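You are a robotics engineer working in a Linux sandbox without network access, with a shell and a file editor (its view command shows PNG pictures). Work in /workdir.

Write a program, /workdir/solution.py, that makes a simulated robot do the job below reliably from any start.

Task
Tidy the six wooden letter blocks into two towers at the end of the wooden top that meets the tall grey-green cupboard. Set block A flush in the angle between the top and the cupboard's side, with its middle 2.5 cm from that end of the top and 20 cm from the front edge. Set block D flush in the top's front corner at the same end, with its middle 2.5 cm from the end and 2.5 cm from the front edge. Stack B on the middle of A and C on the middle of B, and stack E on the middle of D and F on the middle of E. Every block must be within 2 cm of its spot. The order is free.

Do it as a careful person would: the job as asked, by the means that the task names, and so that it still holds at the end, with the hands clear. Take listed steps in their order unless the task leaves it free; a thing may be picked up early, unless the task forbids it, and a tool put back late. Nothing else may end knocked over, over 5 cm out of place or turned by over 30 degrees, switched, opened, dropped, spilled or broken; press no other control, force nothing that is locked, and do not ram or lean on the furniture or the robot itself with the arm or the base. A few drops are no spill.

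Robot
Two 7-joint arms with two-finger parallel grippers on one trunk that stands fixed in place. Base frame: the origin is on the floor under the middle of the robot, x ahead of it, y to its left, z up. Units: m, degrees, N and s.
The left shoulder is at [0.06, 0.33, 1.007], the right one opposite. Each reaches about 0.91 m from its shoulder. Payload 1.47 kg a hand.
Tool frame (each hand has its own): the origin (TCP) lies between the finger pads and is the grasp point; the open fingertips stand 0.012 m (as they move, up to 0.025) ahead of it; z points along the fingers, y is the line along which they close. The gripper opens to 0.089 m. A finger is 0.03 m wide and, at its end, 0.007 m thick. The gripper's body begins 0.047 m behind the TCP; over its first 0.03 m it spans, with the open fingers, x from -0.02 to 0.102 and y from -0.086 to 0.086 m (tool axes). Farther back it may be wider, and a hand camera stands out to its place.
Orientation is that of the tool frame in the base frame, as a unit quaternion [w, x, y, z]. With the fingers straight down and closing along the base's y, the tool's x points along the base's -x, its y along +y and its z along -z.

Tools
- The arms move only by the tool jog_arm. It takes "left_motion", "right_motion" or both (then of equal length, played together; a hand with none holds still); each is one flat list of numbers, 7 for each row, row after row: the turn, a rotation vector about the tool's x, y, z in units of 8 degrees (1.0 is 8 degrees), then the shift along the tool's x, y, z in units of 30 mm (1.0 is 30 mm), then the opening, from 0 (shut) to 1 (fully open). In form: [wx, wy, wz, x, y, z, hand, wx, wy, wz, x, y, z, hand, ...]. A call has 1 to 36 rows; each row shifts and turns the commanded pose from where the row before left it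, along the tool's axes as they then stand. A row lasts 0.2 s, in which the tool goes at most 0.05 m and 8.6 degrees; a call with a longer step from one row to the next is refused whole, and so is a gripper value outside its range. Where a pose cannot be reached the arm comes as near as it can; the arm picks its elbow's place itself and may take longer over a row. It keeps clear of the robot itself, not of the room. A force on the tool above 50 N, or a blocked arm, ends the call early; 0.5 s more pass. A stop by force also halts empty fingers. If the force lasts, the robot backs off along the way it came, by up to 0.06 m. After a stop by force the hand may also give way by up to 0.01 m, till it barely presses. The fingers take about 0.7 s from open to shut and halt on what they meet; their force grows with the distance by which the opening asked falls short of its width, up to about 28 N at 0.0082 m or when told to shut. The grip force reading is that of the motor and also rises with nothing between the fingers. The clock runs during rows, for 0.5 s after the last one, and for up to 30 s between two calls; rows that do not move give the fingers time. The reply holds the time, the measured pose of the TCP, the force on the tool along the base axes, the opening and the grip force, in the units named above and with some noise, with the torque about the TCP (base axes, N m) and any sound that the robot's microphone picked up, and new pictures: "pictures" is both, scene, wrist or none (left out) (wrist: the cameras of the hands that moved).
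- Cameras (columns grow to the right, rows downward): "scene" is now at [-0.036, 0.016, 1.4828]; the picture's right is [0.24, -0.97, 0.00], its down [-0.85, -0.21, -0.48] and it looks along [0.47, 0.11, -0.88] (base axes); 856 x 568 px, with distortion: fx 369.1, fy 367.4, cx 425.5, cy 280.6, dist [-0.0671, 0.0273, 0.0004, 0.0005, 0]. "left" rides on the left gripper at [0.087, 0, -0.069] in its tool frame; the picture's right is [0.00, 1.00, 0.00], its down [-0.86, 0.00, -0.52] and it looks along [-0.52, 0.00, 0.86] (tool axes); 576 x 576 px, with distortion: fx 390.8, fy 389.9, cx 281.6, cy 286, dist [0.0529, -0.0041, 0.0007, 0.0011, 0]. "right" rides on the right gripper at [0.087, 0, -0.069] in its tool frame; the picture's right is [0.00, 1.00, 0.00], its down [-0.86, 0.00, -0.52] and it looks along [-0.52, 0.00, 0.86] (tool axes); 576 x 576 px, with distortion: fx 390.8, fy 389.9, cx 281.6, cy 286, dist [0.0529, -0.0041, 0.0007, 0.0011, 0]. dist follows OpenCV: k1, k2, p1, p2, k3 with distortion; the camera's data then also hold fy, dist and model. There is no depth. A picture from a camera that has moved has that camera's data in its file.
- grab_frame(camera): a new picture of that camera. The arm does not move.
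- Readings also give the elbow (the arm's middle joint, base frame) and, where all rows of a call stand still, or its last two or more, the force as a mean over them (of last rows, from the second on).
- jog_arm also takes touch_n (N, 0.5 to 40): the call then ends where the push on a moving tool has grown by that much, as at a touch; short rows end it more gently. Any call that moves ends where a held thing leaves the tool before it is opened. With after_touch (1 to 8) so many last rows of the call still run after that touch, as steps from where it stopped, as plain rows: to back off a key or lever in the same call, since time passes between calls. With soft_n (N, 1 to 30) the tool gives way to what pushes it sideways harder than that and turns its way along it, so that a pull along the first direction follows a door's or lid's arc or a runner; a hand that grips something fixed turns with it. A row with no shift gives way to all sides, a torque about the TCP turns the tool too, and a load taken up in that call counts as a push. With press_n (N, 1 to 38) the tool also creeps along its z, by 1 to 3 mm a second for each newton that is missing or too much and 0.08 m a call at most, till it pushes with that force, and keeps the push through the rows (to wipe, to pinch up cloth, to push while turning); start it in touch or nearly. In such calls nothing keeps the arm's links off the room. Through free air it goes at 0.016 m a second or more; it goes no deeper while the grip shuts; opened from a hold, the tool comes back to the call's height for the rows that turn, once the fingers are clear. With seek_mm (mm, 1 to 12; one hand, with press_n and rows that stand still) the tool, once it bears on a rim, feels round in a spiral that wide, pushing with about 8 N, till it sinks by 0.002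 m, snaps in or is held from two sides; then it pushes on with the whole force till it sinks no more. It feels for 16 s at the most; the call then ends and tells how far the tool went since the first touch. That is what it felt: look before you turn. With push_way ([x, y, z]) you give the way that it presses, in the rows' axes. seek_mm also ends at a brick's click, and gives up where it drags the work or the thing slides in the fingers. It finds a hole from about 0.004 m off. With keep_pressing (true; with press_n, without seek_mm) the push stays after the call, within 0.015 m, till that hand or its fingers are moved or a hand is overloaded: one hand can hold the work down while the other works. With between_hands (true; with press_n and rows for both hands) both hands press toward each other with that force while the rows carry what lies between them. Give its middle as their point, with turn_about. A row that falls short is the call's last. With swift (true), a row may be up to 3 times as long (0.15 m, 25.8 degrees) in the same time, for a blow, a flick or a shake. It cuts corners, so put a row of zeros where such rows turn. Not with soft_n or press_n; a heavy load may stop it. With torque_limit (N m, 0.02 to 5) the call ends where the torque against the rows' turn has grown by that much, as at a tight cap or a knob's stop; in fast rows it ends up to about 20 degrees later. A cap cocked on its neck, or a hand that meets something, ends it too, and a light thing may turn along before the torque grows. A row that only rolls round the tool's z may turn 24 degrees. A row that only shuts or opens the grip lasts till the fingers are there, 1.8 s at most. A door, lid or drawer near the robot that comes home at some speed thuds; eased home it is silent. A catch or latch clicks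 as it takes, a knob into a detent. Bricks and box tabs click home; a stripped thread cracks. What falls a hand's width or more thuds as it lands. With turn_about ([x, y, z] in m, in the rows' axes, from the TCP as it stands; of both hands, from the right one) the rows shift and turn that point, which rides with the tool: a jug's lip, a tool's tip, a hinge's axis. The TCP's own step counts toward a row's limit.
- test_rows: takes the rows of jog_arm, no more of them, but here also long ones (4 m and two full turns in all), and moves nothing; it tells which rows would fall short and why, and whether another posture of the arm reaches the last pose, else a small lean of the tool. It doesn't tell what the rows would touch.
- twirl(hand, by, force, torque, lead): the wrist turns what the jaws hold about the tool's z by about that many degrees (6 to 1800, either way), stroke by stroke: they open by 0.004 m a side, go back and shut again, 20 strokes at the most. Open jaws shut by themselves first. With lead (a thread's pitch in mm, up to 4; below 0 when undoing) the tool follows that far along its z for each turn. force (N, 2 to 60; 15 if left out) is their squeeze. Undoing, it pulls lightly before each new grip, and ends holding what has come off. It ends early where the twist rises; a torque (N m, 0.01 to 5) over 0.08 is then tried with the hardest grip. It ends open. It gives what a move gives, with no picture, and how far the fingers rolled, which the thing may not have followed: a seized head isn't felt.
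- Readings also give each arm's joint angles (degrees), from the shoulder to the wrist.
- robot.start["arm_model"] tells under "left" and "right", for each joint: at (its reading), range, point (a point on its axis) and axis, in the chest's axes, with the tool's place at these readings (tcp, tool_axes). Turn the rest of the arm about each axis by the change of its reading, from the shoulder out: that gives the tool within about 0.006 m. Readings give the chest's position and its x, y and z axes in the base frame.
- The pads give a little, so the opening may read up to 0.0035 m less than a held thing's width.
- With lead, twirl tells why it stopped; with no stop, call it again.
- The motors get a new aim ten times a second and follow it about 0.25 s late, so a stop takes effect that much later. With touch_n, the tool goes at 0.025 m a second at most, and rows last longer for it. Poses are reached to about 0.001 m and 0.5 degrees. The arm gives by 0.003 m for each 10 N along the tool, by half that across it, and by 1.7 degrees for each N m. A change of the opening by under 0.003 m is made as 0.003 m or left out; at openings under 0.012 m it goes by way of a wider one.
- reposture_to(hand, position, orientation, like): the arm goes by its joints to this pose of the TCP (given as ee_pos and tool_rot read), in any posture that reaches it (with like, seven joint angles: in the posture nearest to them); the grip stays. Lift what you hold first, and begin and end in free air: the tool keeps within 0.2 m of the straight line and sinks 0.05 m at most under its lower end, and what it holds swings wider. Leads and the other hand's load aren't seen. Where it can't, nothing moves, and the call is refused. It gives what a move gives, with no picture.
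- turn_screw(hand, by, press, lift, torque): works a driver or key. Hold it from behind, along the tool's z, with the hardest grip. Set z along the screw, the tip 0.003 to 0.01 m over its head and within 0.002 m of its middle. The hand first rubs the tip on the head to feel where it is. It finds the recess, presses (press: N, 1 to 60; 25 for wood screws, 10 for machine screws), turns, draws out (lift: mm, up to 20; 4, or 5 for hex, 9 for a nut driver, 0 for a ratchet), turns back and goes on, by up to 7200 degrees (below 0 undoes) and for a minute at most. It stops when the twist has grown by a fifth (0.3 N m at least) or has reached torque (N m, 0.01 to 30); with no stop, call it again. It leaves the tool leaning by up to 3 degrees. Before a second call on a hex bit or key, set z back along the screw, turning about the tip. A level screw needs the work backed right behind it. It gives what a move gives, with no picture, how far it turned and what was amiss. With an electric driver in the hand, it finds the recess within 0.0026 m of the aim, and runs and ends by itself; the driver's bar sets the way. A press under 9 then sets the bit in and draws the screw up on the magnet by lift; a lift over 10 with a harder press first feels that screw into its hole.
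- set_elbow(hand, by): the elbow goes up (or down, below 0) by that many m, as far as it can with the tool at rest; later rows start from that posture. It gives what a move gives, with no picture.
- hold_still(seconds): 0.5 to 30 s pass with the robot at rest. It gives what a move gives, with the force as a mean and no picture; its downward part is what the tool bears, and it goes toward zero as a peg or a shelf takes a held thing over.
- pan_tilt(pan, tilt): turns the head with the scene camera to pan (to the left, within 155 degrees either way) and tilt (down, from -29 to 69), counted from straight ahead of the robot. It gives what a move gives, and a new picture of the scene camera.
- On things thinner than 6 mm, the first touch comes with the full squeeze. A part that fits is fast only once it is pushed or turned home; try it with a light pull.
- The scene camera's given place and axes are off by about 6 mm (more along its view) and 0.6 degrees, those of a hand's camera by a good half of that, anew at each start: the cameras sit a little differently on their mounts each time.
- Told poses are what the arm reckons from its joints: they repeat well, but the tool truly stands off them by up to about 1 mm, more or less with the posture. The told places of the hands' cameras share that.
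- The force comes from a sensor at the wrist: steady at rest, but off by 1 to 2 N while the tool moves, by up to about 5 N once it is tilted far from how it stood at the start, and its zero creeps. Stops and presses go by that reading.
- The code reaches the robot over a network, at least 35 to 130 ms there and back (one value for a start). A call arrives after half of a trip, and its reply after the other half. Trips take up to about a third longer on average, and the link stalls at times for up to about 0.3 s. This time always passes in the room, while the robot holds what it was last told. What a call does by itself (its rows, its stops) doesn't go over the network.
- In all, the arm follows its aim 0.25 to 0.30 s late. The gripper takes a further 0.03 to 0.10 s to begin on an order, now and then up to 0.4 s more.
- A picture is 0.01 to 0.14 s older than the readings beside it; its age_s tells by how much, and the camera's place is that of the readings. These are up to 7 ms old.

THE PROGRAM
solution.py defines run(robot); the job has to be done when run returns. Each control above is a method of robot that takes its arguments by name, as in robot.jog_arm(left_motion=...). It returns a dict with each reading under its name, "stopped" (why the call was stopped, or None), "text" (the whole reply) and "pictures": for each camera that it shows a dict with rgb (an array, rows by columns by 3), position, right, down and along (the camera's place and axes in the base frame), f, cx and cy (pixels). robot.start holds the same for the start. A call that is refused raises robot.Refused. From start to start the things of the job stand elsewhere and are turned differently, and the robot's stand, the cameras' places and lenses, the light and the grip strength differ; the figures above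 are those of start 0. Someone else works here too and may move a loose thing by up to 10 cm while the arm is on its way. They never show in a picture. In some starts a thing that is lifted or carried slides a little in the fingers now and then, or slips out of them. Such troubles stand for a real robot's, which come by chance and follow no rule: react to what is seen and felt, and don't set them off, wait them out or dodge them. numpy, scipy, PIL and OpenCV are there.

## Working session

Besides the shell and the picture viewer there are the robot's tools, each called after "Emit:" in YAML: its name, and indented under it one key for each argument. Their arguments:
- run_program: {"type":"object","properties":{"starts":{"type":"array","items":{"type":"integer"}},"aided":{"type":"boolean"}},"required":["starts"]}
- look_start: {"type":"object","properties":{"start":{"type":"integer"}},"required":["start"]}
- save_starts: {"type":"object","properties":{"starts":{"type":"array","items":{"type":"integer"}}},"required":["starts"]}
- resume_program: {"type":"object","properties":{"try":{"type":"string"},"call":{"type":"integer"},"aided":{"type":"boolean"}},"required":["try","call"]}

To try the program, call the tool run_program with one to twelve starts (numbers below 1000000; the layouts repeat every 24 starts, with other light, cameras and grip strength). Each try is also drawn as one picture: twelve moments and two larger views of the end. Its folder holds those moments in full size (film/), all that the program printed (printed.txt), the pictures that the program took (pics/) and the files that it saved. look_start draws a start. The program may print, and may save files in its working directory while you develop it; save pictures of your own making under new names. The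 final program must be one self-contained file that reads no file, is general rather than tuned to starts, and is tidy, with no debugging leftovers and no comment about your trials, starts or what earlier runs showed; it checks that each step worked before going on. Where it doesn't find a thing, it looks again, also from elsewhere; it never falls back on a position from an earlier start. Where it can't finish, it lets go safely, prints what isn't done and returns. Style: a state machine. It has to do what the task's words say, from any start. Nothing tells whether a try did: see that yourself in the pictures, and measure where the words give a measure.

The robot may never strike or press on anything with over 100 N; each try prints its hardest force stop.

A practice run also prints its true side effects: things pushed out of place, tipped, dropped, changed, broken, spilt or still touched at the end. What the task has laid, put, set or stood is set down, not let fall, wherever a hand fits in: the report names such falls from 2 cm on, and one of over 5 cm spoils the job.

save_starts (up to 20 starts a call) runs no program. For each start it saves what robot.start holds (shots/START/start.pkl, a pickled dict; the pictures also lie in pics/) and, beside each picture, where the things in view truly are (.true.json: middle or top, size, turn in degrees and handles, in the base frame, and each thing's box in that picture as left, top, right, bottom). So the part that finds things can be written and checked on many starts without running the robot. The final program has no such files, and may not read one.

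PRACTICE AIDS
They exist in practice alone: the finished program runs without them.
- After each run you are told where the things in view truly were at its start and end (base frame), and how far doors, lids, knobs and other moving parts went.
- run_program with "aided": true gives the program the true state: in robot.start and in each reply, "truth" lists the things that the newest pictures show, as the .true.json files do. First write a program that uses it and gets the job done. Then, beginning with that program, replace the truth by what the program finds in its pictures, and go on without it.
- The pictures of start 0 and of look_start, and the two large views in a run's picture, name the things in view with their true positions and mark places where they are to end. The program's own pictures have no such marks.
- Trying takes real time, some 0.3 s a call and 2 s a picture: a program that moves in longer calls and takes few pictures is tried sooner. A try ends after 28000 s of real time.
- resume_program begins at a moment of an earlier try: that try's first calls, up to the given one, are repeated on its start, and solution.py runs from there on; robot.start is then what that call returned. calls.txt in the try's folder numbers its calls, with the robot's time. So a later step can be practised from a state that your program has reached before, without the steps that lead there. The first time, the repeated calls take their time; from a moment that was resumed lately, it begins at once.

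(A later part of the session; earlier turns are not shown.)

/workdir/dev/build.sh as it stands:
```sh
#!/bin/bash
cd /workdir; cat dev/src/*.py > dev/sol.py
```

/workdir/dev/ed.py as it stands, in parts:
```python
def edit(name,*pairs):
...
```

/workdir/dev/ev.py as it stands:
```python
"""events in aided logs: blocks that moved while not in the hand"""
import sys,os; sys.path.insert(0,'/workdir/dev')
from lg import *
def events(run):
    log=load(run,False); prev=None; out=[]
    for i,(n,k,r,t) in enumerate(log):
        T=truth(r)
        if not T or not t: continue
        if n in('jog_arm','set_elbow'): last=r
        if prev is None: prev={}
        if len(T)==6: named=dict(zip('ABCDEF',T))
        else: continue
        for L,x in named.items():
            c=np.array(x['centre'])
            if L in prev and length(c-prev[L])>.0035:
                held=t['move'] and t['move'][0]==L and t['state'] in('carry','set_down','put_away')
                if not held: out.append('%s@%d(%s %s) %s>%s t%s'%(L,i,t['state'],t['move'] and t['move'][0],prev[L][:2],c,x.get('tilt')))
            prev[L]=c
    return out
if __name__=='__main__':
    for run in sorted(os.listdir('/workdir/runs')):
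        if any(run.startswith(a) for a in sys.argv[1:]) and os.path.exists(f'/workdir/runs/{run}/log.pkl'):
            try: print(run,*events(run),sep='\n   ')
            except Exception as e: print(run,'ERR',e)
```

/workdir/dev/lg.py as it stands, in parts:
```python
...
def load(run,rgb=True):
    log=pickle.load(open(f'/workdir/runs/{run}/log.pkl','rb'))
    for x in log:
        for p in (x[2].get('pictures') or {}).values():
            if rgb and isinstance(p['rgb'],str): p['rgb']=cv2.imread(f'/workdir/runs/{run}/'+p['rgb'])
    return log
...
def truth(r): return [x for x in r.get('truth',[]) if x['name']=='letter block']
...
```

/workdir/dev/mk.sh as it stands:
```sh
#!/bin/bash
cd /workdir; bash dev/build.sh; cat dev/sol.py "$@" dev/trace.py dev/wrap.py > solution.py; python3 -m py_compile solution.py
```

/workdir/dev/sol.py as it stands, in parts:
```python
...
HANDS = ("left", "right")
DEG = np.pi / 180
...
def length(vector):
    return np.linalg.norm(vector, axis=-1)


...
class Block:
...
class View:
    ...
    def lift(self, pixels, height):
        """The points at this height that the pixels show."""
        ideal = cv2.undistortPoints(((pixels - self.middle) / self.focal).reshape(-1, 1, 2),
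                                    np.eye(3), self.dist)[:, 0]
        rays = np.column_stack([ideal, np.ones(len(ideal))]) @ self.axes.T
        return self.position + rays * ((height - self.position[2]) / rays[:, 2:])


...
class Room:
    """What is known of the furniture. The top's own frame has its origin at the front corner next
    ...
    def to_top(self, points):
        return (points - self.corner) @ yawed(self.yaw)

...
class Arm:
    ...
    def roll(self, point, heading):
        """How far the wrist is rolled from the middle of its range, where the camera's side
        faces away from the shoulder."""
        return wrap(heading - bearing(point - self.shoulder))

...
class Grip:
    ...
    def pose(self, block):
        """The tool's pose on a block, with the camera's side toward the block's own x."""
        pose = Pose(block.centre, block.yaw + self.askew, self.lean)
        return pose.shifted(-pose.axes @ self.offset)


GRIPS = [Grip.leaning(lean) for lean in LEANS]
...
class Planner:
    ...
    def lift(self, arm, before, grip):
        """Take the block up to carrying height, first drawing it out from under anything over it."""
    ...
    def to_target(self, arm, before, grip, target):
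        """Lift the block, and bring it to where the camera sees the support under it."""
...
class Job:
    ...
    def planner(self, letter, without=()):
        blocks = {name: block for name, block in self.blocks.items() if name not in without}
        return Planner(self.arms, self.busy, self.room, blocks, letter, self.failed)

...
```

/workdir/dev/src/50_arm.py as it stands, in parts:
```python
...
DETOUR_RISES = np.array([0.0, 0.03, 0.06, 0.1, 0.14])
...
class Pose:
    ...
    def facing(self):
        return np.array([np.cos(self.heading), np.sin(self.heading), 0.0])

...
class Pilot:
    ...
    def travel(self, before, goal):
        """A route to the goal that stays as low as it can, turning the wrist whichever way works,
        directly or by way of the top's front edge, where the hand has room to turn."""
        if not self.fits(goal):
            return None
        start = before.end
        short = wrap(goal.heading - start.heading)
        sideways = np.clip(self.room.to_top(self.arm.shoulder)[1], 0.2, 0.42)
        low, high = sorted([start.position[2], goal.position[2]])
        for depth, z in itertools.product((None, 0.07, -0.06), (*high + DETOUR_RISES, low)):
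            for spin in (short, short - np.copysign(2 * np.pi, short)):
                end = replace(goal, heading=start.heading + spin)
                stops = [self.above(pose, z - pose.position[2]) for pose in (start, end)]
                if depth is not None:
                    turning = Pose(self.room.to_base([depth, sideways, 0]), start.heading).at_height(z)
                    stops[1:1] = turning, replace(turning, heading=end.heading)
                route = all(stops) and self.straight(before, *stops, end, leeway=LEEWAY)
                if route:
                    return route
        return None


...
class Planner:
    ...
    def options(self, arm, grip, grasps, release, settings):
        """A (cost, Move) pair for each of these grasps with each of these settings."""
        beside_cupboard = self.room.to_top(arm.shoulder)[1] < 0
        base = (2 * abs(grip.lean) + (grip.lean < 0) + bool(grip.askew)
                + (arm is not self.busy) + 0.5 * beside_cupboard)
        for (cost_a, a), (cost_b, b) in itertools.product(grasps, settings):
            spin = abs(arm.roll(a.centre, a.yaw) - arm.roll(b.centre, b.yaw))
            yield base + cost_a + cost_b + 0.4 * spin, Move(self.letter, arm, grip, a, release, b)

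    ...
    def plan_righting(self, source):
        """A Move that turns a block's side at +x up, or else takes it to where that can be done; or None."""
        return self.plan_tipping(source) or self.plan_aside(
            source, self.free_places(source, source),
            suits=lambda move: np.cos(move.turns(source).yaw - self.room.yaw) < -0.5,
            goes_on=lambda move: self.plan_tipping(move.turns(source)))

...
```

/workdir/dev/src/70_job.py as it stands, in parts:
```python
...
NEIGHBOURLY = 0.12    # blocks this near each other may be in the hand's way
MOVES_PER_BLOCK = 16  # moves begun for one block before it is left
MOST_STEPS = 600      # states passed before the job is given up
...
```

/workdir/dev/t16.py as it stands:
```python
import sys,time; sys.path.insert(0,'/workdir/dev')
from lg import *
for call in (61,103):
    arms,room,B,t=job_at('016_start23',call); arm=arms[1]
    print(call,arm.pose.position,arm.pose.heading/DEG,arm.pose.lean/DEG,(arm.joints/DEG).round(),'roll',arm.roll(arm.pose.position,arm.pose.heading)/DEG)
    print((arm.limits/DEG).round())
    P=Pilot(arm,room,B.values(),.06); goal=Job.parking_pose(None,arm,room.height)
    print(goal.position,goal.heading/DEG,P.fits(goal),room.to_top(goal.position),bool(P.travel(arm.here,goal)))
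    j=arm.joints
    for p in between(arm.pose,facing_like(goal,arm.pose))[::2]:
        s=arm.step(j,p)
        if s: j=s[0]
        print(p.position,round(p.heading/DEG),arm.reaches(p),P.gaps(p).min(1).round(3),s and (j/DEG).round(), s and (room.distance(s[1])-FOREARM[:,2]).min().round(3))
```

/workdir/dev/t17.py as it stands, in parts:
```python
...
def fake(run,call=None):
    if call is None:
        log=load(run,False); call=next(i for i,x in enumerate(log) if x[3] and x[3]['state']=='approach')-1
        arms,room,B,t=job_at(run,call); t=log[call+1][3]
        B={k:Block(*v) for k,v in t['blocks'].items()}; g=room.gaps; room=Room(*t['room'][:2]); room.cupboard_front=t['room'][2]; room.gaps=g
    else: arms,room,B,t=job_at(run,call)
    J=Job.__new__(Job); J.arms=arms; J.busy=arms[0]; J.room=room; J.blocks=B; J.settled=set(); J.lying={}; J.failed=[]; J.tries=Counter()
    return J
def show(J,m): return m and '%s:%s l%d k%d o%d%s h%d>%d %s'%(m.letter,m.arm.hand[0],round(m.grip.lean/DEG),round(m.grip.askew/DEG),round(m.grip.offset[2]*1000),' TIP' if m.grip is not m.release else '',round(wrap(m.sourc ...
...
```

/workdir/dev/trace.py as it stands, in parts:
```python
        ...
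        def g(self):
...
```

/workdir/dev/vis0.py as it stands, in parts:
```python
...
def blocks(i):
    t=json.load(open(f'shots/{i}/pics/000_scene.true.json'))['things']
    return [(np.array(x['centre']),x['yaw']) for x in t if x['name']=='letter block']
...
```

```bash
cd /workdir; export OMP_NUM_THREADS=1; head -12 runs/017_start0/printed.txt; python3 - <<'E'
import sys; sys.path.insert(0,'/workdir/dev')
from lg import *
log=load('017_start0',False)
for i in range(268,273):
    n,k,r,t=log[i]; print(i,n,t['state'],r.get('stopped'),r.get('left_ee_pos'),r.get('left_wrist_force'),r.get('left_joint angles'),len(k.get('left_motion',[]))//7)
for i,(n,k,r,t) in enumerate(log):
    if n=='jog_arm' and t['state'] in('grasp','check','carry') and length(np.array(r['left_wrist_force']))>3.5: print(i,t['state'],r['left_wrist_force'],round(t['move'][2]/DEG))
E
```

```text
room [ 0.3554 -0.173   0.8496] -0.13 0.109 ABCDEF
o27 38 F:l l40 h-123>180 [0.426 0.167 0.87 ]
     off [-0.  0.] -1 widths [60, 60, 40, 40, 40, 40, 60, 60]
o27 48 D:l l40k14 h180>180 [0.426 0.257 0.87 ]
     off [2. 0.] 14 widths [60, 60, 40, 40, 40, 40, 61, 61]
o27 58 C:l l40k28 h168>180 [0.426 0.047 0.87 ]
     off [9. 4.] 25 widths [66, 66, 40, 40, 40, 40, 66, 66]
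o27 68 B:l l40k45 h180>180 [0.546 0.017 0.87 ]
     off [2. 1.] -1 widths [69, 69, 56, 56, 56, 56, 68, 68]
o27 78 E:l l-38 h21>0 [0.546 0.137 0.87 ]
     off [ 1. -1.] 0 widths [60, 60, 40, 40, 40, 40, 60, 60]
o27 88 A:l l-38k14 h0>0 [0.546 0.257 0.87 ]
268 grab_frame check None None None None 0
269 jog_arm approach None [0.3677, 0.2943, 0.9556] [1.0, -0.3, 0.1] [34.3, -63.6, -64.7, 164.5, -176.5, -11.0, 113.7] 14
270 grab_frame approach None None None None 0
271 jog_arm grasp None [0.3678, 0.2944, 0.9557] [0.8, -0.2, 0.0] [34.3, -63.5, -64.6, 164.5, -176.5, -10.9, 113.7] 2
272 grab_frame grasp None None None None 0
```

```bash
cd /workdir; export OMP_NUM_THREADS=1; python3 - <<'E'
import sys; sys.path.insert(0,'dev')
from ed import edit
edit('50_arm.py',('(grip.lean < 0) + bool(grip.askew)','(grip.lean < 0) + 2 * bool(grip.askew)'))
E
bash dev/build.sh; python3 dev/t16.py | grep -E "True \[-0.225|False"; python3 - <<'E'
import sys; sys.path.insert(0,'/workdir/dev')
from t17 import *
for run,call,L,side in (('016_start15',148,'E',-179),('016_start15',122,'E',55),('016_start23',140,'E',-57)):
    J=fake(run,call); b=J.blocks[L].facing(side*DEG); print(run,J.room.to_top(b.centre),{k:J.room.to_top(v.centre)[:2].round(2).tolist() for k,v in J.blocks.items()})
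    t=time.time(); m=J.planner(L).plan_righting(b); print(show(J,m),round(time.time()-t))
E
```

```text
[ 0.28   -0.4502  1.0696] 56.780841609904655 True [-0.225  -0.2271  0.22  ] True
[ 0.28   -0.4502  1.0696] 116.3895403340348 True [-0.225  -0.2271  0.22  ] True
016_start15 [0.1888 0.3696 0.02  ] {'F': [0.09, 0.36], 'B': [0.2, 0.02], 'C': [0.2, 0.02], 'A': [0.2, 0.02], 'D': [0.03, 0.03], 'E': [0.19, 0.37]}
E:l l0 k0 o10 h-89>-112 [0.19 0.37] 5
016_start15 [0.1969 0.3701 0.02  ] {'F': [0.09, 0.36], 'B': [0.2, 0.02], 'C': [0.2, 0.02], 'A': [0.2, 0.02], 'D': [0.03, 0.03], 'E': [0.2, 0.37]}
E:l l0 k0 o10 h55>158 [0.19 0.37] 3
016_start23 [0.1638 0.4548 0.02  ] {'F': [0.08, 0.35], 'D': [0.02, 0.02], 'C': [0.2, 0.03], 'A': [0.2, 0.03], 'B': [0.2, 0.02], 'E': [0.16, 0.45]}
E:l l13 k0 o14 h-57>180 [0.16 0.46] 0
```

```bash
cd /workdir; export OMP_NUM_THREADS=1; cat > dev/t19.py <<'E'
"""slip-outs: where the tool was, and where the block came to lie"""
import sys,os; sys.path.insert(0,'/workdir/dev')
from lg import *
for run in sorted(os.listdir('/workdir/runs')):
    if not run.startswith(tuple(sys.argv[1:])): continue
    log=load(run,False)
    for i,(n,k,r,t) in enumerate(log):
        if r.get('stopped') and 'left the tool' in str(r['stopped']):
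            m=t['move']; h=m[1]; room=Room(*t['room'][:2]); p=room.to_top(np.array(r[h+'_ee_pos']))
            end=None
            for x in log[i+1:i+14]:
                T=truth(x[2])
                if len(T)==6: end=T['ABCDEF'.index(m[0])]; break
            rows=len(k[h+'_motion'])//7
            print(run,i,t['state'],m[0],'lean',round(m[2]/DEG),'rows',rows,'src',room.to_top(m[4])[:2].round(3),'tool',p.round(3),'lies',end and (room.to_top(np.array(end['centre'])).round(3),end.get('tilt')))
E
python3 dev/t19.py 015 016
```

```text
015_start14 64 carry C lean 26 rows 16 src [0.075 0.229] tool [0.087 0.218 0.15 ] lies (array([0.119, 0.231, 0.018]), 90)
015_start14 200 carry F lean 13 rows 17 src [0.076 0.305] tool [0.076 0.308 0.136] lies (array([0.076, 0.306, 0.018]), 0)
015_start9 99 carry F lean 13 rows 20 src [0.098 0.406] tool [0.089 0.37  0.156] lies (array([0.095, 0.407, 0.02 ]), 0)
016_start15 78 carry D lean 0 rows 21 src [0.073 0.459] tool [0.068 0.406 0.098] lies (array([0.015, 0.442, 0.02 ]), 90)
016_start15 104 carry E lean 0 rows 20 src [0.196 0.359] tool [0.15  0.269 0.135] lies (array([0.197, 0.37 , 0.02 ]), 90)
016_start18 43 carry A lean 26 rows 24 src [0.194 0.432] tool [0.187 0.319 0.133] lies (array([0.128, 0.362, 0.02 ]), 90)
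016_start18 68 carry A lean 33 rows 19 src [0.183 0.382] tool [0.184 0.352 0.104] lies (array([0.215, 0.39 , 0.02 ]), 90)
016_start18 160 carry F lean 0 rows 19 src [0.084 0.342] tool [0.05  0.161 0.173] lies (array([0.058, 0.214, 0.02 ]), 0)
016_start23 120 carry E lean 26 rows 32 src [0.256 0.36 ] tool [0.07 0.42 0.11] lies (array([0.164, 0.455, 0.02 ]), 180)
016_start28 89 carry E lean 0 rows 21 src [0.211 0.387] tool [0.211 0.387 0.127] lies (array([0.205, 0.368, 0.02 ]), 0)
016_start28 105 carry E lean 0 rows 20 src [0.205 0.368] tool [0.161 0.282 0.135] lies None
```

```bash
cd /workdir; export OMP_NUM_THREADS=1; python3 - <<'E'
import sys; sys.path.insert(0,'dev')
from ed import edit
edit('50_arm.py',('(*high + DETOUR_RISES, low)','(low, *high + DETOUR_RISES)'))
edit('70_job.py',('MOVES_PER_BLOCK = 16','MOVES_PER_BLOCK = 24'))
E
bash dev/mk.sh; (python3 dev/t17.py 80 2 014 015 > /tmp/a.txt &  python3 dev/t17.py 100 2 016 > /tmp/b.txt; wait); cat /tmp/a.txt /tmp/b.txt | grep -v '\[\]'
```

```text
014_start3 [ 0.56 -0.27] [('B', 0.284, 0.308, 2)] 3 0
014_start5 [ 0.41 -0.17] [('A', 0.287, 0.519, 0), ('A', 0.17, 0.553, 2)] 8 3
015_start12 [ 0.36 -0.17] [('A', 0.163, 0.546, -1)] 8 5
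015_start9 [ 0.41 -0.17] [('A', 0.251, 0.556, -2), ('A', 0.244, 0.553, 2), ('A', 0.194, 0.565, 1)] 6 1
{'n': 880, 'risky': 288, 'fetch': 56, 'bad': 7}
016_start28 [ 0.36 -0.17] [('A', 0.295, 0.509, -4), ('A', 0.223, 0.561, -8), ('A', 0.293, 0.518, -9)] 7 1
{'n': 800, 'risky': 253, 'fetch': 39, 'bad': 3}
```

Emit:
run_program:
  starts: [21,15,23,27]
  aided: true

```text
start 21: the program ran to its end; ended at 297 s after 128 calls; force stops 0; side effects: none; picture: runs/018_start21/film.png
truly, at the start (base frame, m): letter block middle [0.6, 0.335, 0.87], turned 90.0 degrees; letter block middle [0.6, 0.155, 0.87], turned 90.0 degrees; letter block middle [0.494, 0.138, 0.87], turned -12.0 degrees; letter block middle [0.48, 0.335, 0.87], turned 90.0 degrees; letter block middle [0.61, 0.245, 0.87], turned 90.0 degrees; letter block middle [0.476, 0.263, 0.87], turned -108.0 degrees; used nappy middle [0.51, 0.45, 0.877]; baby scale tare button middle [0.594, 0.58, 0.877], slid to -0.0 (shut 0.0, open 0.002); fresh nappy middle [0.5, 0.63, 0.861]; bath thermometer power button middle [0.49, 0.795, 0.875], slid to -0.0 (shut 0.0, open 0.002); wipes warmer power button middle [0.711, 0.23, 0.87], slid to -0.0 (shut 0.0, open 0.002); baby scale middle [0.754, 0.67, 0.901], turned -90.0 degrees; linen cupboard door middle [0.538, -0.384, 1.07], turned to 0.0 degrees (shut 0.0, open 100.0); bath thermometer middle [0.49, 0.836, 0.862], turned 90.0 degrees; wipes warmer lid middle [0.789, 0.16, 0.959], turned to -0.0 degrees (shut 0.0, open 105.0)
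truly, at the end (base frame, m): letter block middle [0.606, -0.099, 0.87], turned 0.0 degrees; letter block middle [0.606, -0.098, 0.91], turned 90.0 degrees; letter block middle [0.606, -0.099, 0.95], turned 0.0 degrees; letter block middle [0.431, -0.099, 0.87], turned 0.0 degrees; letter block middle [0.431, -0.099, 0.91], turned 90.0 degrees; letter block middle [0.432, -0.1, 0.95], turned 179.0 degrees; linen cupboard door middle [0.538, -0.384, 1.07], turned to 0.0 degrees (shut 0.0, open 100.0); used nappy middle [0.51, 0.45, 0.877]; fresh nappy middle [0.5, 0.63, 0.861]; baby scale tare button middle [0.594, 0.58, 0.877], slid to -0.0 (shut 0.0, open 0.002)
truly, parts that move: baby scale tare button slides from 0 (shut) to 2 (open) mm: -0 at the start, -0 to -0 on the way, -0 at the end; bath thermometer power button slides from 0 (shut) to 2 (open) mm: -0 at the start, -0 to -0 on the way, -0 at the end; wipes warmer power button slides from 0 (shut) to 2 (open) mm: -0 at the start, -0 to -0 on the way, -0 at the end; linen cupboard door turns from 0 (shut) to 100 (open) degrees: 0 at the start, 0 to 0 on the way, 0 at the end; wipes warmer lid turns from 0 (shut) to 105 (open) degrees: -0 at the start, -0 to -0 on the way, -0 at the end; top care drawer slides from 0 (shut) to 376 (open) mm: 0 at the start, 0 to 0 on the way, 0 at the end; cleaning cupboard door turns from 0 (shut) to 100 (open) degrees: 0 at the start, 0 to 0 on the way, 0 at the end
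room [ 0.4058 -0.1235  0.8496] -0.03 0.118 ABCDEF
38 A:l l26 h180>90 
49 B:l l26 h90>90 
60 C:l l33 h-12>90 
67 grasp>CHOOSE
67 choose>SEARCH
69 search>CHOOSE
69 C:l l33 h80>90 
80 D:l l0 h-90>180 
90 E:l l0 h-180>180 
94 carry>PUT_AWAY
94 put_away>CARRY
100 E:l l0 h90>90 
111 F:l l0 h-108>180 
Both towers stand.
cpu 45

start 15: the program ran to its end; ended at 247 s after 110 calls; force stops 0; side effects: none; picture: runs/018_start15/film.png
truly, at the start (base frame, m): letter block middle [0.569, 0.24, 0.87], turned -89.0 degrees; letter block middle [0.55, 0.056, 0.87], turned 90.0 degrees; letter block middle [0.43, 0.056, 0.87], turned 90.0 degrees; letter block middle [0.43, 0.236, 0.87], turned 90.0 degrees; letter block middle [0.552, 0.135, 0.87], turned 159.0 degrees; letter block middle [0.448, 0.137, 0.87], turned -94.0 degrees; used nappy middle [0.46, 0.35, 0.877]; linen cupboard door middle [0.488, -0.484, 1.07], turned to 0.0 degrees (shut 0.0, open 100.0); baby scale tare button middle [0.544, 0.48, 0.877], slid to -0.0 (shut 0.0, open 0.002); wipes warmer power button middle [0.661, 0.13, 0.87], slid to -0.0 (shut 0.0, open 0.002); fresh nappy middle [0.45, 0.53, 0.861]; wipes warmer lid middle [0.739, 0.06, 0.959], turned to -0.0 degrees (shut 0.0, open 105.0)
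truly, at the end (base frame, m): letter block middle [0.556, -0.198, 0.87], turned 90.0 degrees; letter block middle [0.557, -0.198, 0.91], turned 90.0 degrees; letter block middle [0.558, -0.198, 0.95], turned 90.0 degrees; letter block middle [0.382, -0.199, 0.87], turned 90.0 degrees; letter block middle [0.382, -0.199, 0.91], turned 90.0 degrees; letter block middle [0.383, -0.2, 0.95], turned -90.0 degrees; linen cupboard door middle [0.488, -0.484, 1.07], turned to 0.0 degrees (shut 0.0, open 100.0); fresh nappy middle [0.45, 0.53, 0.861]; used nappy middle [0.46, 0.35, 0.877]; baby scale tare button middle [0.544, 0.48, 0.877], slid to -0.0 (shut 0.0, open 0.002); bath thermometer middle [0.44, 0.736, 0.862], turned 90.0 degrees; folded bath towel middle [0.674, -0.382, 1.032], turned -90.0 degrees; folded bath towel middle [0.677, -0.379, 0.97], turned -89.0 degrees; folded bath towel middle [0.677, -0.383, 0.908], turned -91.0 degrees
truly, parts that move: linen cupboard door turns from 0 (shut) to 100 (open) degrees: 0 at the start, 0 to 0 on the way, 0 at the end; baby scale tare button slides from 0 (shut) to 2 (open) mm: -0 at the start, -0 to -0 on the way, -0 at the end; wipes warmer power button slides from 0 (shut) to 2 (open) mm: -0 at the start, -0 to -0 on the way, -0 at the end; wipes warmer lid turns from 0 (shut) to 105 (open) degrees: -0 at the start, -0 to -0 on the way, -0 at the end; bath thermometer power button slides from 0 (shut) to 2 (open) mm: -0 at the start, -0 to -0 on the way, -0 at the end; cleaning cupboard door turns from 0 (shut) to 100 (open) degrees: 0 at the start, 0 to 0 on the way, 0 at the end; top care drawer slides from 0 (shut) to 376 (open) mm: 0 at the start, 0 to 0 on the way, 0 at the end
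room [ 0.3563 -0.2232  0.8497] -0.02 0.114 ABCDEF
38 A:l l26 h-89>90 
49 B:l l40 h90>90 
60 C:l l40 h90>90 
71 D:l l0 h-90>-90 
81 E:l l0 h158>90 
93 F:l l0 h86>90 
Both towers stand.
cpu 35

start 23: the program ran to its end; ended at 390 s after 145 calls; force stops 0; side effects: none; picture: runs/018_start23/film.png
truly, at the start (base frame, m): letter block middle [0.7, 0.219, 0.87], turned 90.0 degrees; letter block middle [0.692, 0.034, 0.87], turned 92.0 degrees; letter block middle [0.574, 0.017, 0.87], turned 146.0 degrees; letter block middle [0.58, 0.219, 0.87], turned 90.0 degrees; letter block middle [0.715, 0.109, 0.87], turned 58.0 degrees; letter block middle [0.59, 0.129, 0.87], turned 90.0 degrees; bath thermometer power button middle [0.59, 0.695, 0.875], slid to -0.0 (shut 0.0, open 0.002); bath thermometer middle [0.59, 0.736, 0.862], turned 90.0 degrees; fresh nappy middle [0.6, 0.53, 0.861]; linen cupboard door middle [0.638, -0.484, 1.07], turned to 0.0 degrees (shut 0.0, open 100.0)
truly, at the end (base frame, m): letter block middle [0.705, -0.197, 0.87], turned 0.0 degrees; letter block middle [0.706, -0.199, 0.91], turned -82.0 degrees; letter block middle [0.707, -0.199, 0.95], turned 102.0 degrees; letter block middle [0.532, -0.199, 0.87], turned 90.0 degrees; letter block middle [0.532, -0.2, 0.91], turned 0.0 degrees; letter block middle [0.532, -0.201, 0.95], turned 90.0 degrees; linen cupboard door middle [0.638, -0.484, 1.07], turned to 0.0 degrees (shut 0.0, open 100.0); fresh nappy middle [0.6, 0.53, 0.861]; used nappy middle [0.61, 0.35, 0.877]; bath thermometer power button middle [0.59, 0.695, 0.875], slid to -0.0 (shut 0.0, open 0.002)
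truly, parts that move: bath thermometer power button slides from 0 (shut) to 2 (open) mm: -0 at the start, -0 to -0 on the way, -0 at the end; linen cupboard door turns from 0 (shut) to 100 (open) degrees: 0 at the start, 0 to 0 on the way, 0 at the end; wipes warmer power button slides from 0 (shut) to 2 (open) mm: -0 at the start, -0 to -0 on the way, -0 at the end; wipes warmer lid turns from 0 (shut) to 105 (open) degrees: -0 at the start, -0 to -0 on the way, -0 at the end; baby scale tare button slides from 0 (shut) to 2 (open) mm: -0 at the start, -0 to -0 on the way, -0 at the end; cleaning cupboard door turns from 0 (shut) to 100 (open) degrees: 0 at the start, 0 to 0 on the way, 0 at the end
room [ 0.5058 -0.2241  0.8489] -0.09 0.078 ABCDEF
38 A:l l-26 h0>-68 [ 0.696 -0.094  0.869]
45 grasp>CHOOSE
45 A:l l-26k28 h1>-90 [ 0.696 -0.094  0.869]
55 A:l l33 h-179>-158 [ 0.696 -0.094  0.869]
66 A:r l26 h112>90 
79 B:r l26 h-88>98 
92 C:r l33 h146>102 
103 D:r l26 h-180>180 
113 E:l l13 h148>90 
127 F:l l13 h90>90 
Both towers stand.
cpu 98

start 27: the program ran to its end; ended at 330 s after 133 calls; force stops 0; side effects: none; picture: runs/018_start27/film.png
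truly, at the start (base frame, m): letter block middle [0.75, 0.179, 0.87], turned 90.0 degrees; letter block middle [0.75, -0.001, 0.87], turned 90.0 degrees; letter block middle [0.638, 0.012, 0.87], turned 104.0 degrees; letter block middle [0.63, 0.179, 0.87], turned 90.0 degrees; letter block middle [0.76, 0.089, 0.87], turned 90.0 degrees; letter block middle [0.632, 0.075, 0.87], turned -165.0 degrees; used nappy middle [0.66, 0.3, 0.877]
truly, at the end (base frame, m): letter block middle [0.756, -0.247, 0.87], turned 16.0 degrees; letter block middle [0.756, -0.247, 0.91], turned 16.0 degrees; letter block middle [0.756, -0.248, 0.95], turned -70.0 degrees; letter block middle [0.582, -0.249, 0.87], turned 90.0 degrees; letter block middle [0.583, -0.251, 0.91], turned 90.0 degrees; letter block middle [0.583, -0.251, 0.95], turned 180.0 degrees; linen cupboard door middle [0.688, -0.534, 1.07], turned to 0.0 degrees (shut 0.0, open 100.0); fresh nappy middle [0.65, 0.48, 0.861]; used nappy middle [0.66, 0.3, 0.877]; bath thermometer power button middle [0.64, 0.645, 0.875], slid to -0.0 (shut 0.0, open 0.002)
truly, parts that move: linen cupboard door turns from 0 (shut) to 100 (open) degrees: 0 at the start, 0 to 0 on the way, 0 at the end; wipes warmer power button slides from 0 (shut) to 2 (open) mm: -0 at the start, -0 to -0 on the way, -0 at the end; wipes warmer lid turns from 0 (shut) to 105 (open) degrees: -0 at the start, -0 to -0 on the way, -0 at the end; baby scale tare button slides from 0 (shut) to 2 (open) mm: -0 at the start, -0 to -0 on the way, -0 at the end; bath thermometer power button slides from 0 (shut) to 2 (open) mm: -0 at the start, -0 to -0 on the way, -0 at the end; top care drawer slides from 0 (shut) to 376 (open) mm: 0 at the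 start, 0 to 0 on the way, 0 at the end; cleaning cupboard door turns from 0 (shut) to 100 (open) degrees: 0 at the start, 0 to 0 on the way, 0 at the end
room [ 0.5567 -0.2759  0.8476] 0.0 0.107 ABCDEF
38 A:l l-38 h0>-22 [ 0.747 -0.146  0.868]
48 A:r l40 h158>106 
60 B:r l-38 h0>0 [ 0.747 -0.116  0.868]
70 B:r l40 h-179>106 
81 C:r l40 h-76>110 
94 D:r l26 h-180>-180 
104 E:r l-38 h0>0 
115 F:r l26 h-165>-180 
Both towers stand.
cpu 56
```

```bash
cd /workdir; export OMP_NUM_THREADS=1; python3 dev/ev.py 018; python3 - <<'E'
import sys; sys.path.insert(0,'/workdir/dev')
from t17 import *
log=load('018_start21',False)
for i in range(90,97):
    n,k,r,t=log[i]; print(i,n,t['state'],r.get('stopped'),r.get('left_ee_pos'),r.get('left_joint angles'),len(k.get('left_motion',[]))//7)
J=fake('018_start21',94); t=log[94][3]; m=t['move']; arm=J.arms[0]; g=[g for g in GRIPS if abs(g.lean-m[2])<.01][0]; tg=Block(m[6],m[7])
P=J.planner('E'); P.slack=.002
print(arm.pose,arm.roll(arm.pose.position,arm.pose.heading)/DEG); L=P.lift(arm,arm.here,g); print(L and L.joints/DEG, bool(P.to_target(arm,arm.here,g,tg)))
E
```

```text
018_start15
018_start21
   C@63(grasp C) [0.494 0.138]>[0.492 0.068 0.87 ] t0
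018_start23
   A@41(grasp A) [0.7   0.219]>[0.755 0.224 0.87 ] t0
018_start27
90 grab_frame check None None None 0
91 jog_arm approach None [0.6081, 0.2448, 0.9547] [-151.9, -18.1, 157.8, 97.2, 7.3, 66.3, -175.8] 31
92 grab_frame approach None None None 0
93 jog_arm grasp None [0.6101, 0.245, 0.8801] [-158.6, -21.9, 165.6, 103.9, 6.8, 54.8, -175.6] 5
94 jog_arm grasp None [0.6102, 0.2445, 0.8804] [-158.2, -22.0, 165.4, 103.7, 6.4, 54.9, -175.5] 2
95 jog_arm carry None [0.5957, 0.2464, 0.9435] [-154.7, -15.7, 161.7, 101.9, 5.1, 63.4, -174.7] 6
96 jog_arm set_down None [0.5963, 0.2463, 0.8865] [-156.1, -19.3, 163.3, 106.6, 6.9, 55.2, -176.0] 5
Pose(position=array([0.6102, 0.2445, 0.8804]), heading=np.float64(3.1395966602324616), lean=np.float64(0.003997994690663309)) -171.27942497797324
[-157.9061  -17.6477  164.8136   98.2249    4.9926   64.5581 -174.6499] False
```

```bash
cd /workdir; export OMP_NUM_THREADS=1; python3 - <<'E'
import sys,os; sys.path.insert(0,'/workdir/dev')
from lg import *
for run in sorted(os.listdir('/workdir/runs')):
    if not run.startswith(('014','015','016','018')): continue
    log=load(run,False); out=[]
    for h in HANDS:
        Q=np.array([r[h+'_joint angles'] for n,k,r,t in log if h+'_joint angles' in r]); E=np.array([r[h+'_elbow'] for n,k,r,t in log if h+'_elbow' in r])
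        out.append('%s j1 %4d..%4d j3 %4d..%4d j5 %4d..%4d j7 %4d..%4d ez %.2f'%(h[0],*[f(Q[:,j]) for j in (0,2,4,6) for f in (min,max)],E[:,2].min()))
    print(run[2:].ljust(10),*out)
log=load('018_start21',False)
for i,(n,k,r,t) in enumerate(log):
    if 'left_elbow' in r and 38<i<105 and t['state'] in('approach','carry','search'): print(i,t['state'][0],np.round(r['left_joint angles']).astype(int),np.round(r['left_elbow'],2))
E
```

```text
4_start17  l j1  -14..  73 j3  -34..  24 j5  -32..  24 j7 -159.. 157 ez 1.16 r j1  -17..  50 j3  -28..  31 j5  -56..  41 j7 -149.. 149 ez 1.13
4_start3   l j1  -15..  63 j3  -31..  13 j5  -26..  27 j7 -137.. 151 ez 1.20 r j1  -25..  68 j3  -47..  30 j5  -64..  39 j7 -164.. 123 ez 1.11
4_start5   l j1 -139..  75 j3  -35.. 151 j5  -93..  39 j7 -136.. 140 ez 1.02 r j1  -14..  38 j3  -23..  44 j5  -36..  10 j7 -143.. 124 ez 1.23
5_start10  l j1  -22..  53 j3  -25..  23 j5  -20..  47 j7 -153.. 165 ez 1.14 r j1   -7..  42 j3  -23..  33 j5  -27..  15 j7 -142.. 120 ez 1.23
5_start11  l j1  -46..  50 j3  -26..  34 j5  -30..  41 j7 -160.. 132 ez 1.14 r j1  -21..  44 j3  -24..  32 j5  -28..  15 j7 -142.. 120 ez 1.23
5_start12  l j1 -105..  13 j3   24.. 116 j5  -35..  81 j7 -106.. 175 ez 0.95 r j1  -15..  42 j3  -21..  46 j5  -33..  11 j7 -132.. 122 ez 1.23
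5_start13  l j1  -49..  70 j3  -37..  66 j5  -45..  41 j7 -158.. 160 ez 1.18 r j1 -170..  37 j3  -20.. 157 j5  -83..  22 j7 -141.. 125 ez 1.11
5_start14  l j1  -44.. 157 j3 -127..  26 j5  -44..  98 j7 -153.. 137 ez 1.13 r j1  -95..  45 j3  -24.. 119 j5  -44..  61 j7 -141..  97 ez 1.20
5_start7   l j1 -162..  75 j3  -40.. 153 j5  -47..  77 j7 -141.. 136 ez 1.07 r j1  -15..  38 j3  -21..  43 j5  -33..  11 j7 -142.. 123 ez 1.23
5_start8   l j1  -20..  63 j3  -32..  34 j5  -29..  16 j7 -138.. 118 ez 1.19 r j1  -15..  59 j3  -29..  25 j5  -35..  20 j7 -139.. 138 ez 1.14
5_start9   l j1  -51..  38 j3  -15..  52 j5  -45..  24 j7 -135.. 165 ez 1.17 r j1  -20..  38 j3  -20..  49 j5  -41..   7 j7 -141.. 126 ez 1.22
6_start15  l j1 -115..  67 j3  -33.. 122 j5  -40..  93 j7 -169.. 155 ez 0.99 r j1  -13..  47 j3  -25..  45 j5  -27..  13 j7 -142.. 121 ez 1.22
6_start16  l j1 -114..  67 j3  -33.. 122 j5  -69..  95 j7 -136.. 118 ez 1.07 r j1  -17..  43 j3  -23..  37 j5  -25..  14 j7 -141.. 120 ez 1.23
6_start18  l j1 -142..  63 j3  -32.. 151 j5  -69..  97 j7 -141.. 143 ez 1.03 r j1  -18..  59 j3  -29..  47 j5  -36..  10 j7 -139.. 123 ez 1.20
6_start21  l j1 -110.. 127 j3 -165.. 112 j5  -68..  46 j7 -141.. 159 ez 1.11 r j1   -9..  52 j3  -23..  35 j5  -38..  15 j7 -133.. 123 ez 1.21
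6_start22  l j1  -43..  55 j3  -28..  44 j5  -47..  21 j7 -164.. 132 ez 1.14 r j1  -27..  53 j3  -27..  55 j5  -39..  10 j7 -141.. 124 ez 1.22
6_start23  l j1 -121..  43 j3  -19.. 125 j5  -78..  47 j7 -166.. 149 ez 1.08 r j1  -37..  57 j3  -29..  54 j5  -80..  19 j7 -166.. 158 ez 1.12
6_start26  l j1  -45..  -1 j3   -3..  40 j5  -21..  24 j7 -116.. 137 ez 1.25 r j1   -9..  60 j3  -32..  25 j5  -34..  17 j7 -162.. 129 ez 1.18
6_start28  l j1   -9.. 172 j3 -119..  26 j5  -55..  79 j7 -174.. 154 ez 1.09 r j1  -13..  39 j3  -17..  46 j5  -35..  11 j7 -141.. 123 ez 1.24
8_start15  l j1 -108..  67 j3  -33.. 122 j5  -53..  86 j7 -148.. 159 ez 1.14 r j1  -14..  47 j3  -25..  47 j5  -27..  12 j7 -142.. 121 ez 1.22
8_start21  l j1 -158..  28 j3  -24.. 165 j5  -35..  57 j7 -176.. 161 ez 1.19 r j1   -9..  52 j3  -23..  34 j5  -38..  15 j7 -133.. 123 ez 1.21
8_start23  l j1 -172..  -8 j3   -2.. 158 j5  -46..  54 j7 -174.. 142 ez 1.03 r j1  -13..  57 j3  -28..  26 j5  -46..  30 j7 -152.. 122 ez 1.14
8_start27  l j1  -14..  60 j3  -30..  19 j5  -28..  20 j7 -139.. 119 ez 1.12 r j1  -13..  64 j3  -48..  21 j5  -53..  49 j7 -163.. 122 ez 1.12
39 a [-23 -40  25 150  17  69  79] [-0.07  0.25  1.26]
40 a [-82 -13  81 130  26  28 161] [0.1  0.27 1.29]
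44 c [-123  -43  142   77   54   64   96] [0.21 0.16 1.2 ]
50 a [-130  -23  130  100   47   71   73] [0.18 0.24 1.26]
54 c [-122  -42  138   74   54   69   98] [0.21 0.16 1.2 ]
61 a [-138  -36  148   73   18  109   -2] [0.23 0.21 1.22]
68 s [-134   22  149  125    5   62  124] [0.03 0.4  1.3 ]
70 a [-118   -5  135  119   42   61   74] [0.12 0.29 1.3 ]
74 c [-126  -36  143   76   55   68   96] [0.21 0.18 1.22]
81 a [-135   12  137  128  -10   61  -83] [0.07 0.37 1.3 ]
85 c [-106  -22  150   95   12   66 -139] [0.13 0.19 1.26]
91 a [-152  -18  158   97    7   66 -176] [0.19 0.28 1.27]
95 c [-155  -16  162  102    5   63 -175] [0.18 0.29 1.28]
101 a [-113  -36  106   99   36   74   75] [0.18 0.18 1.24]
```

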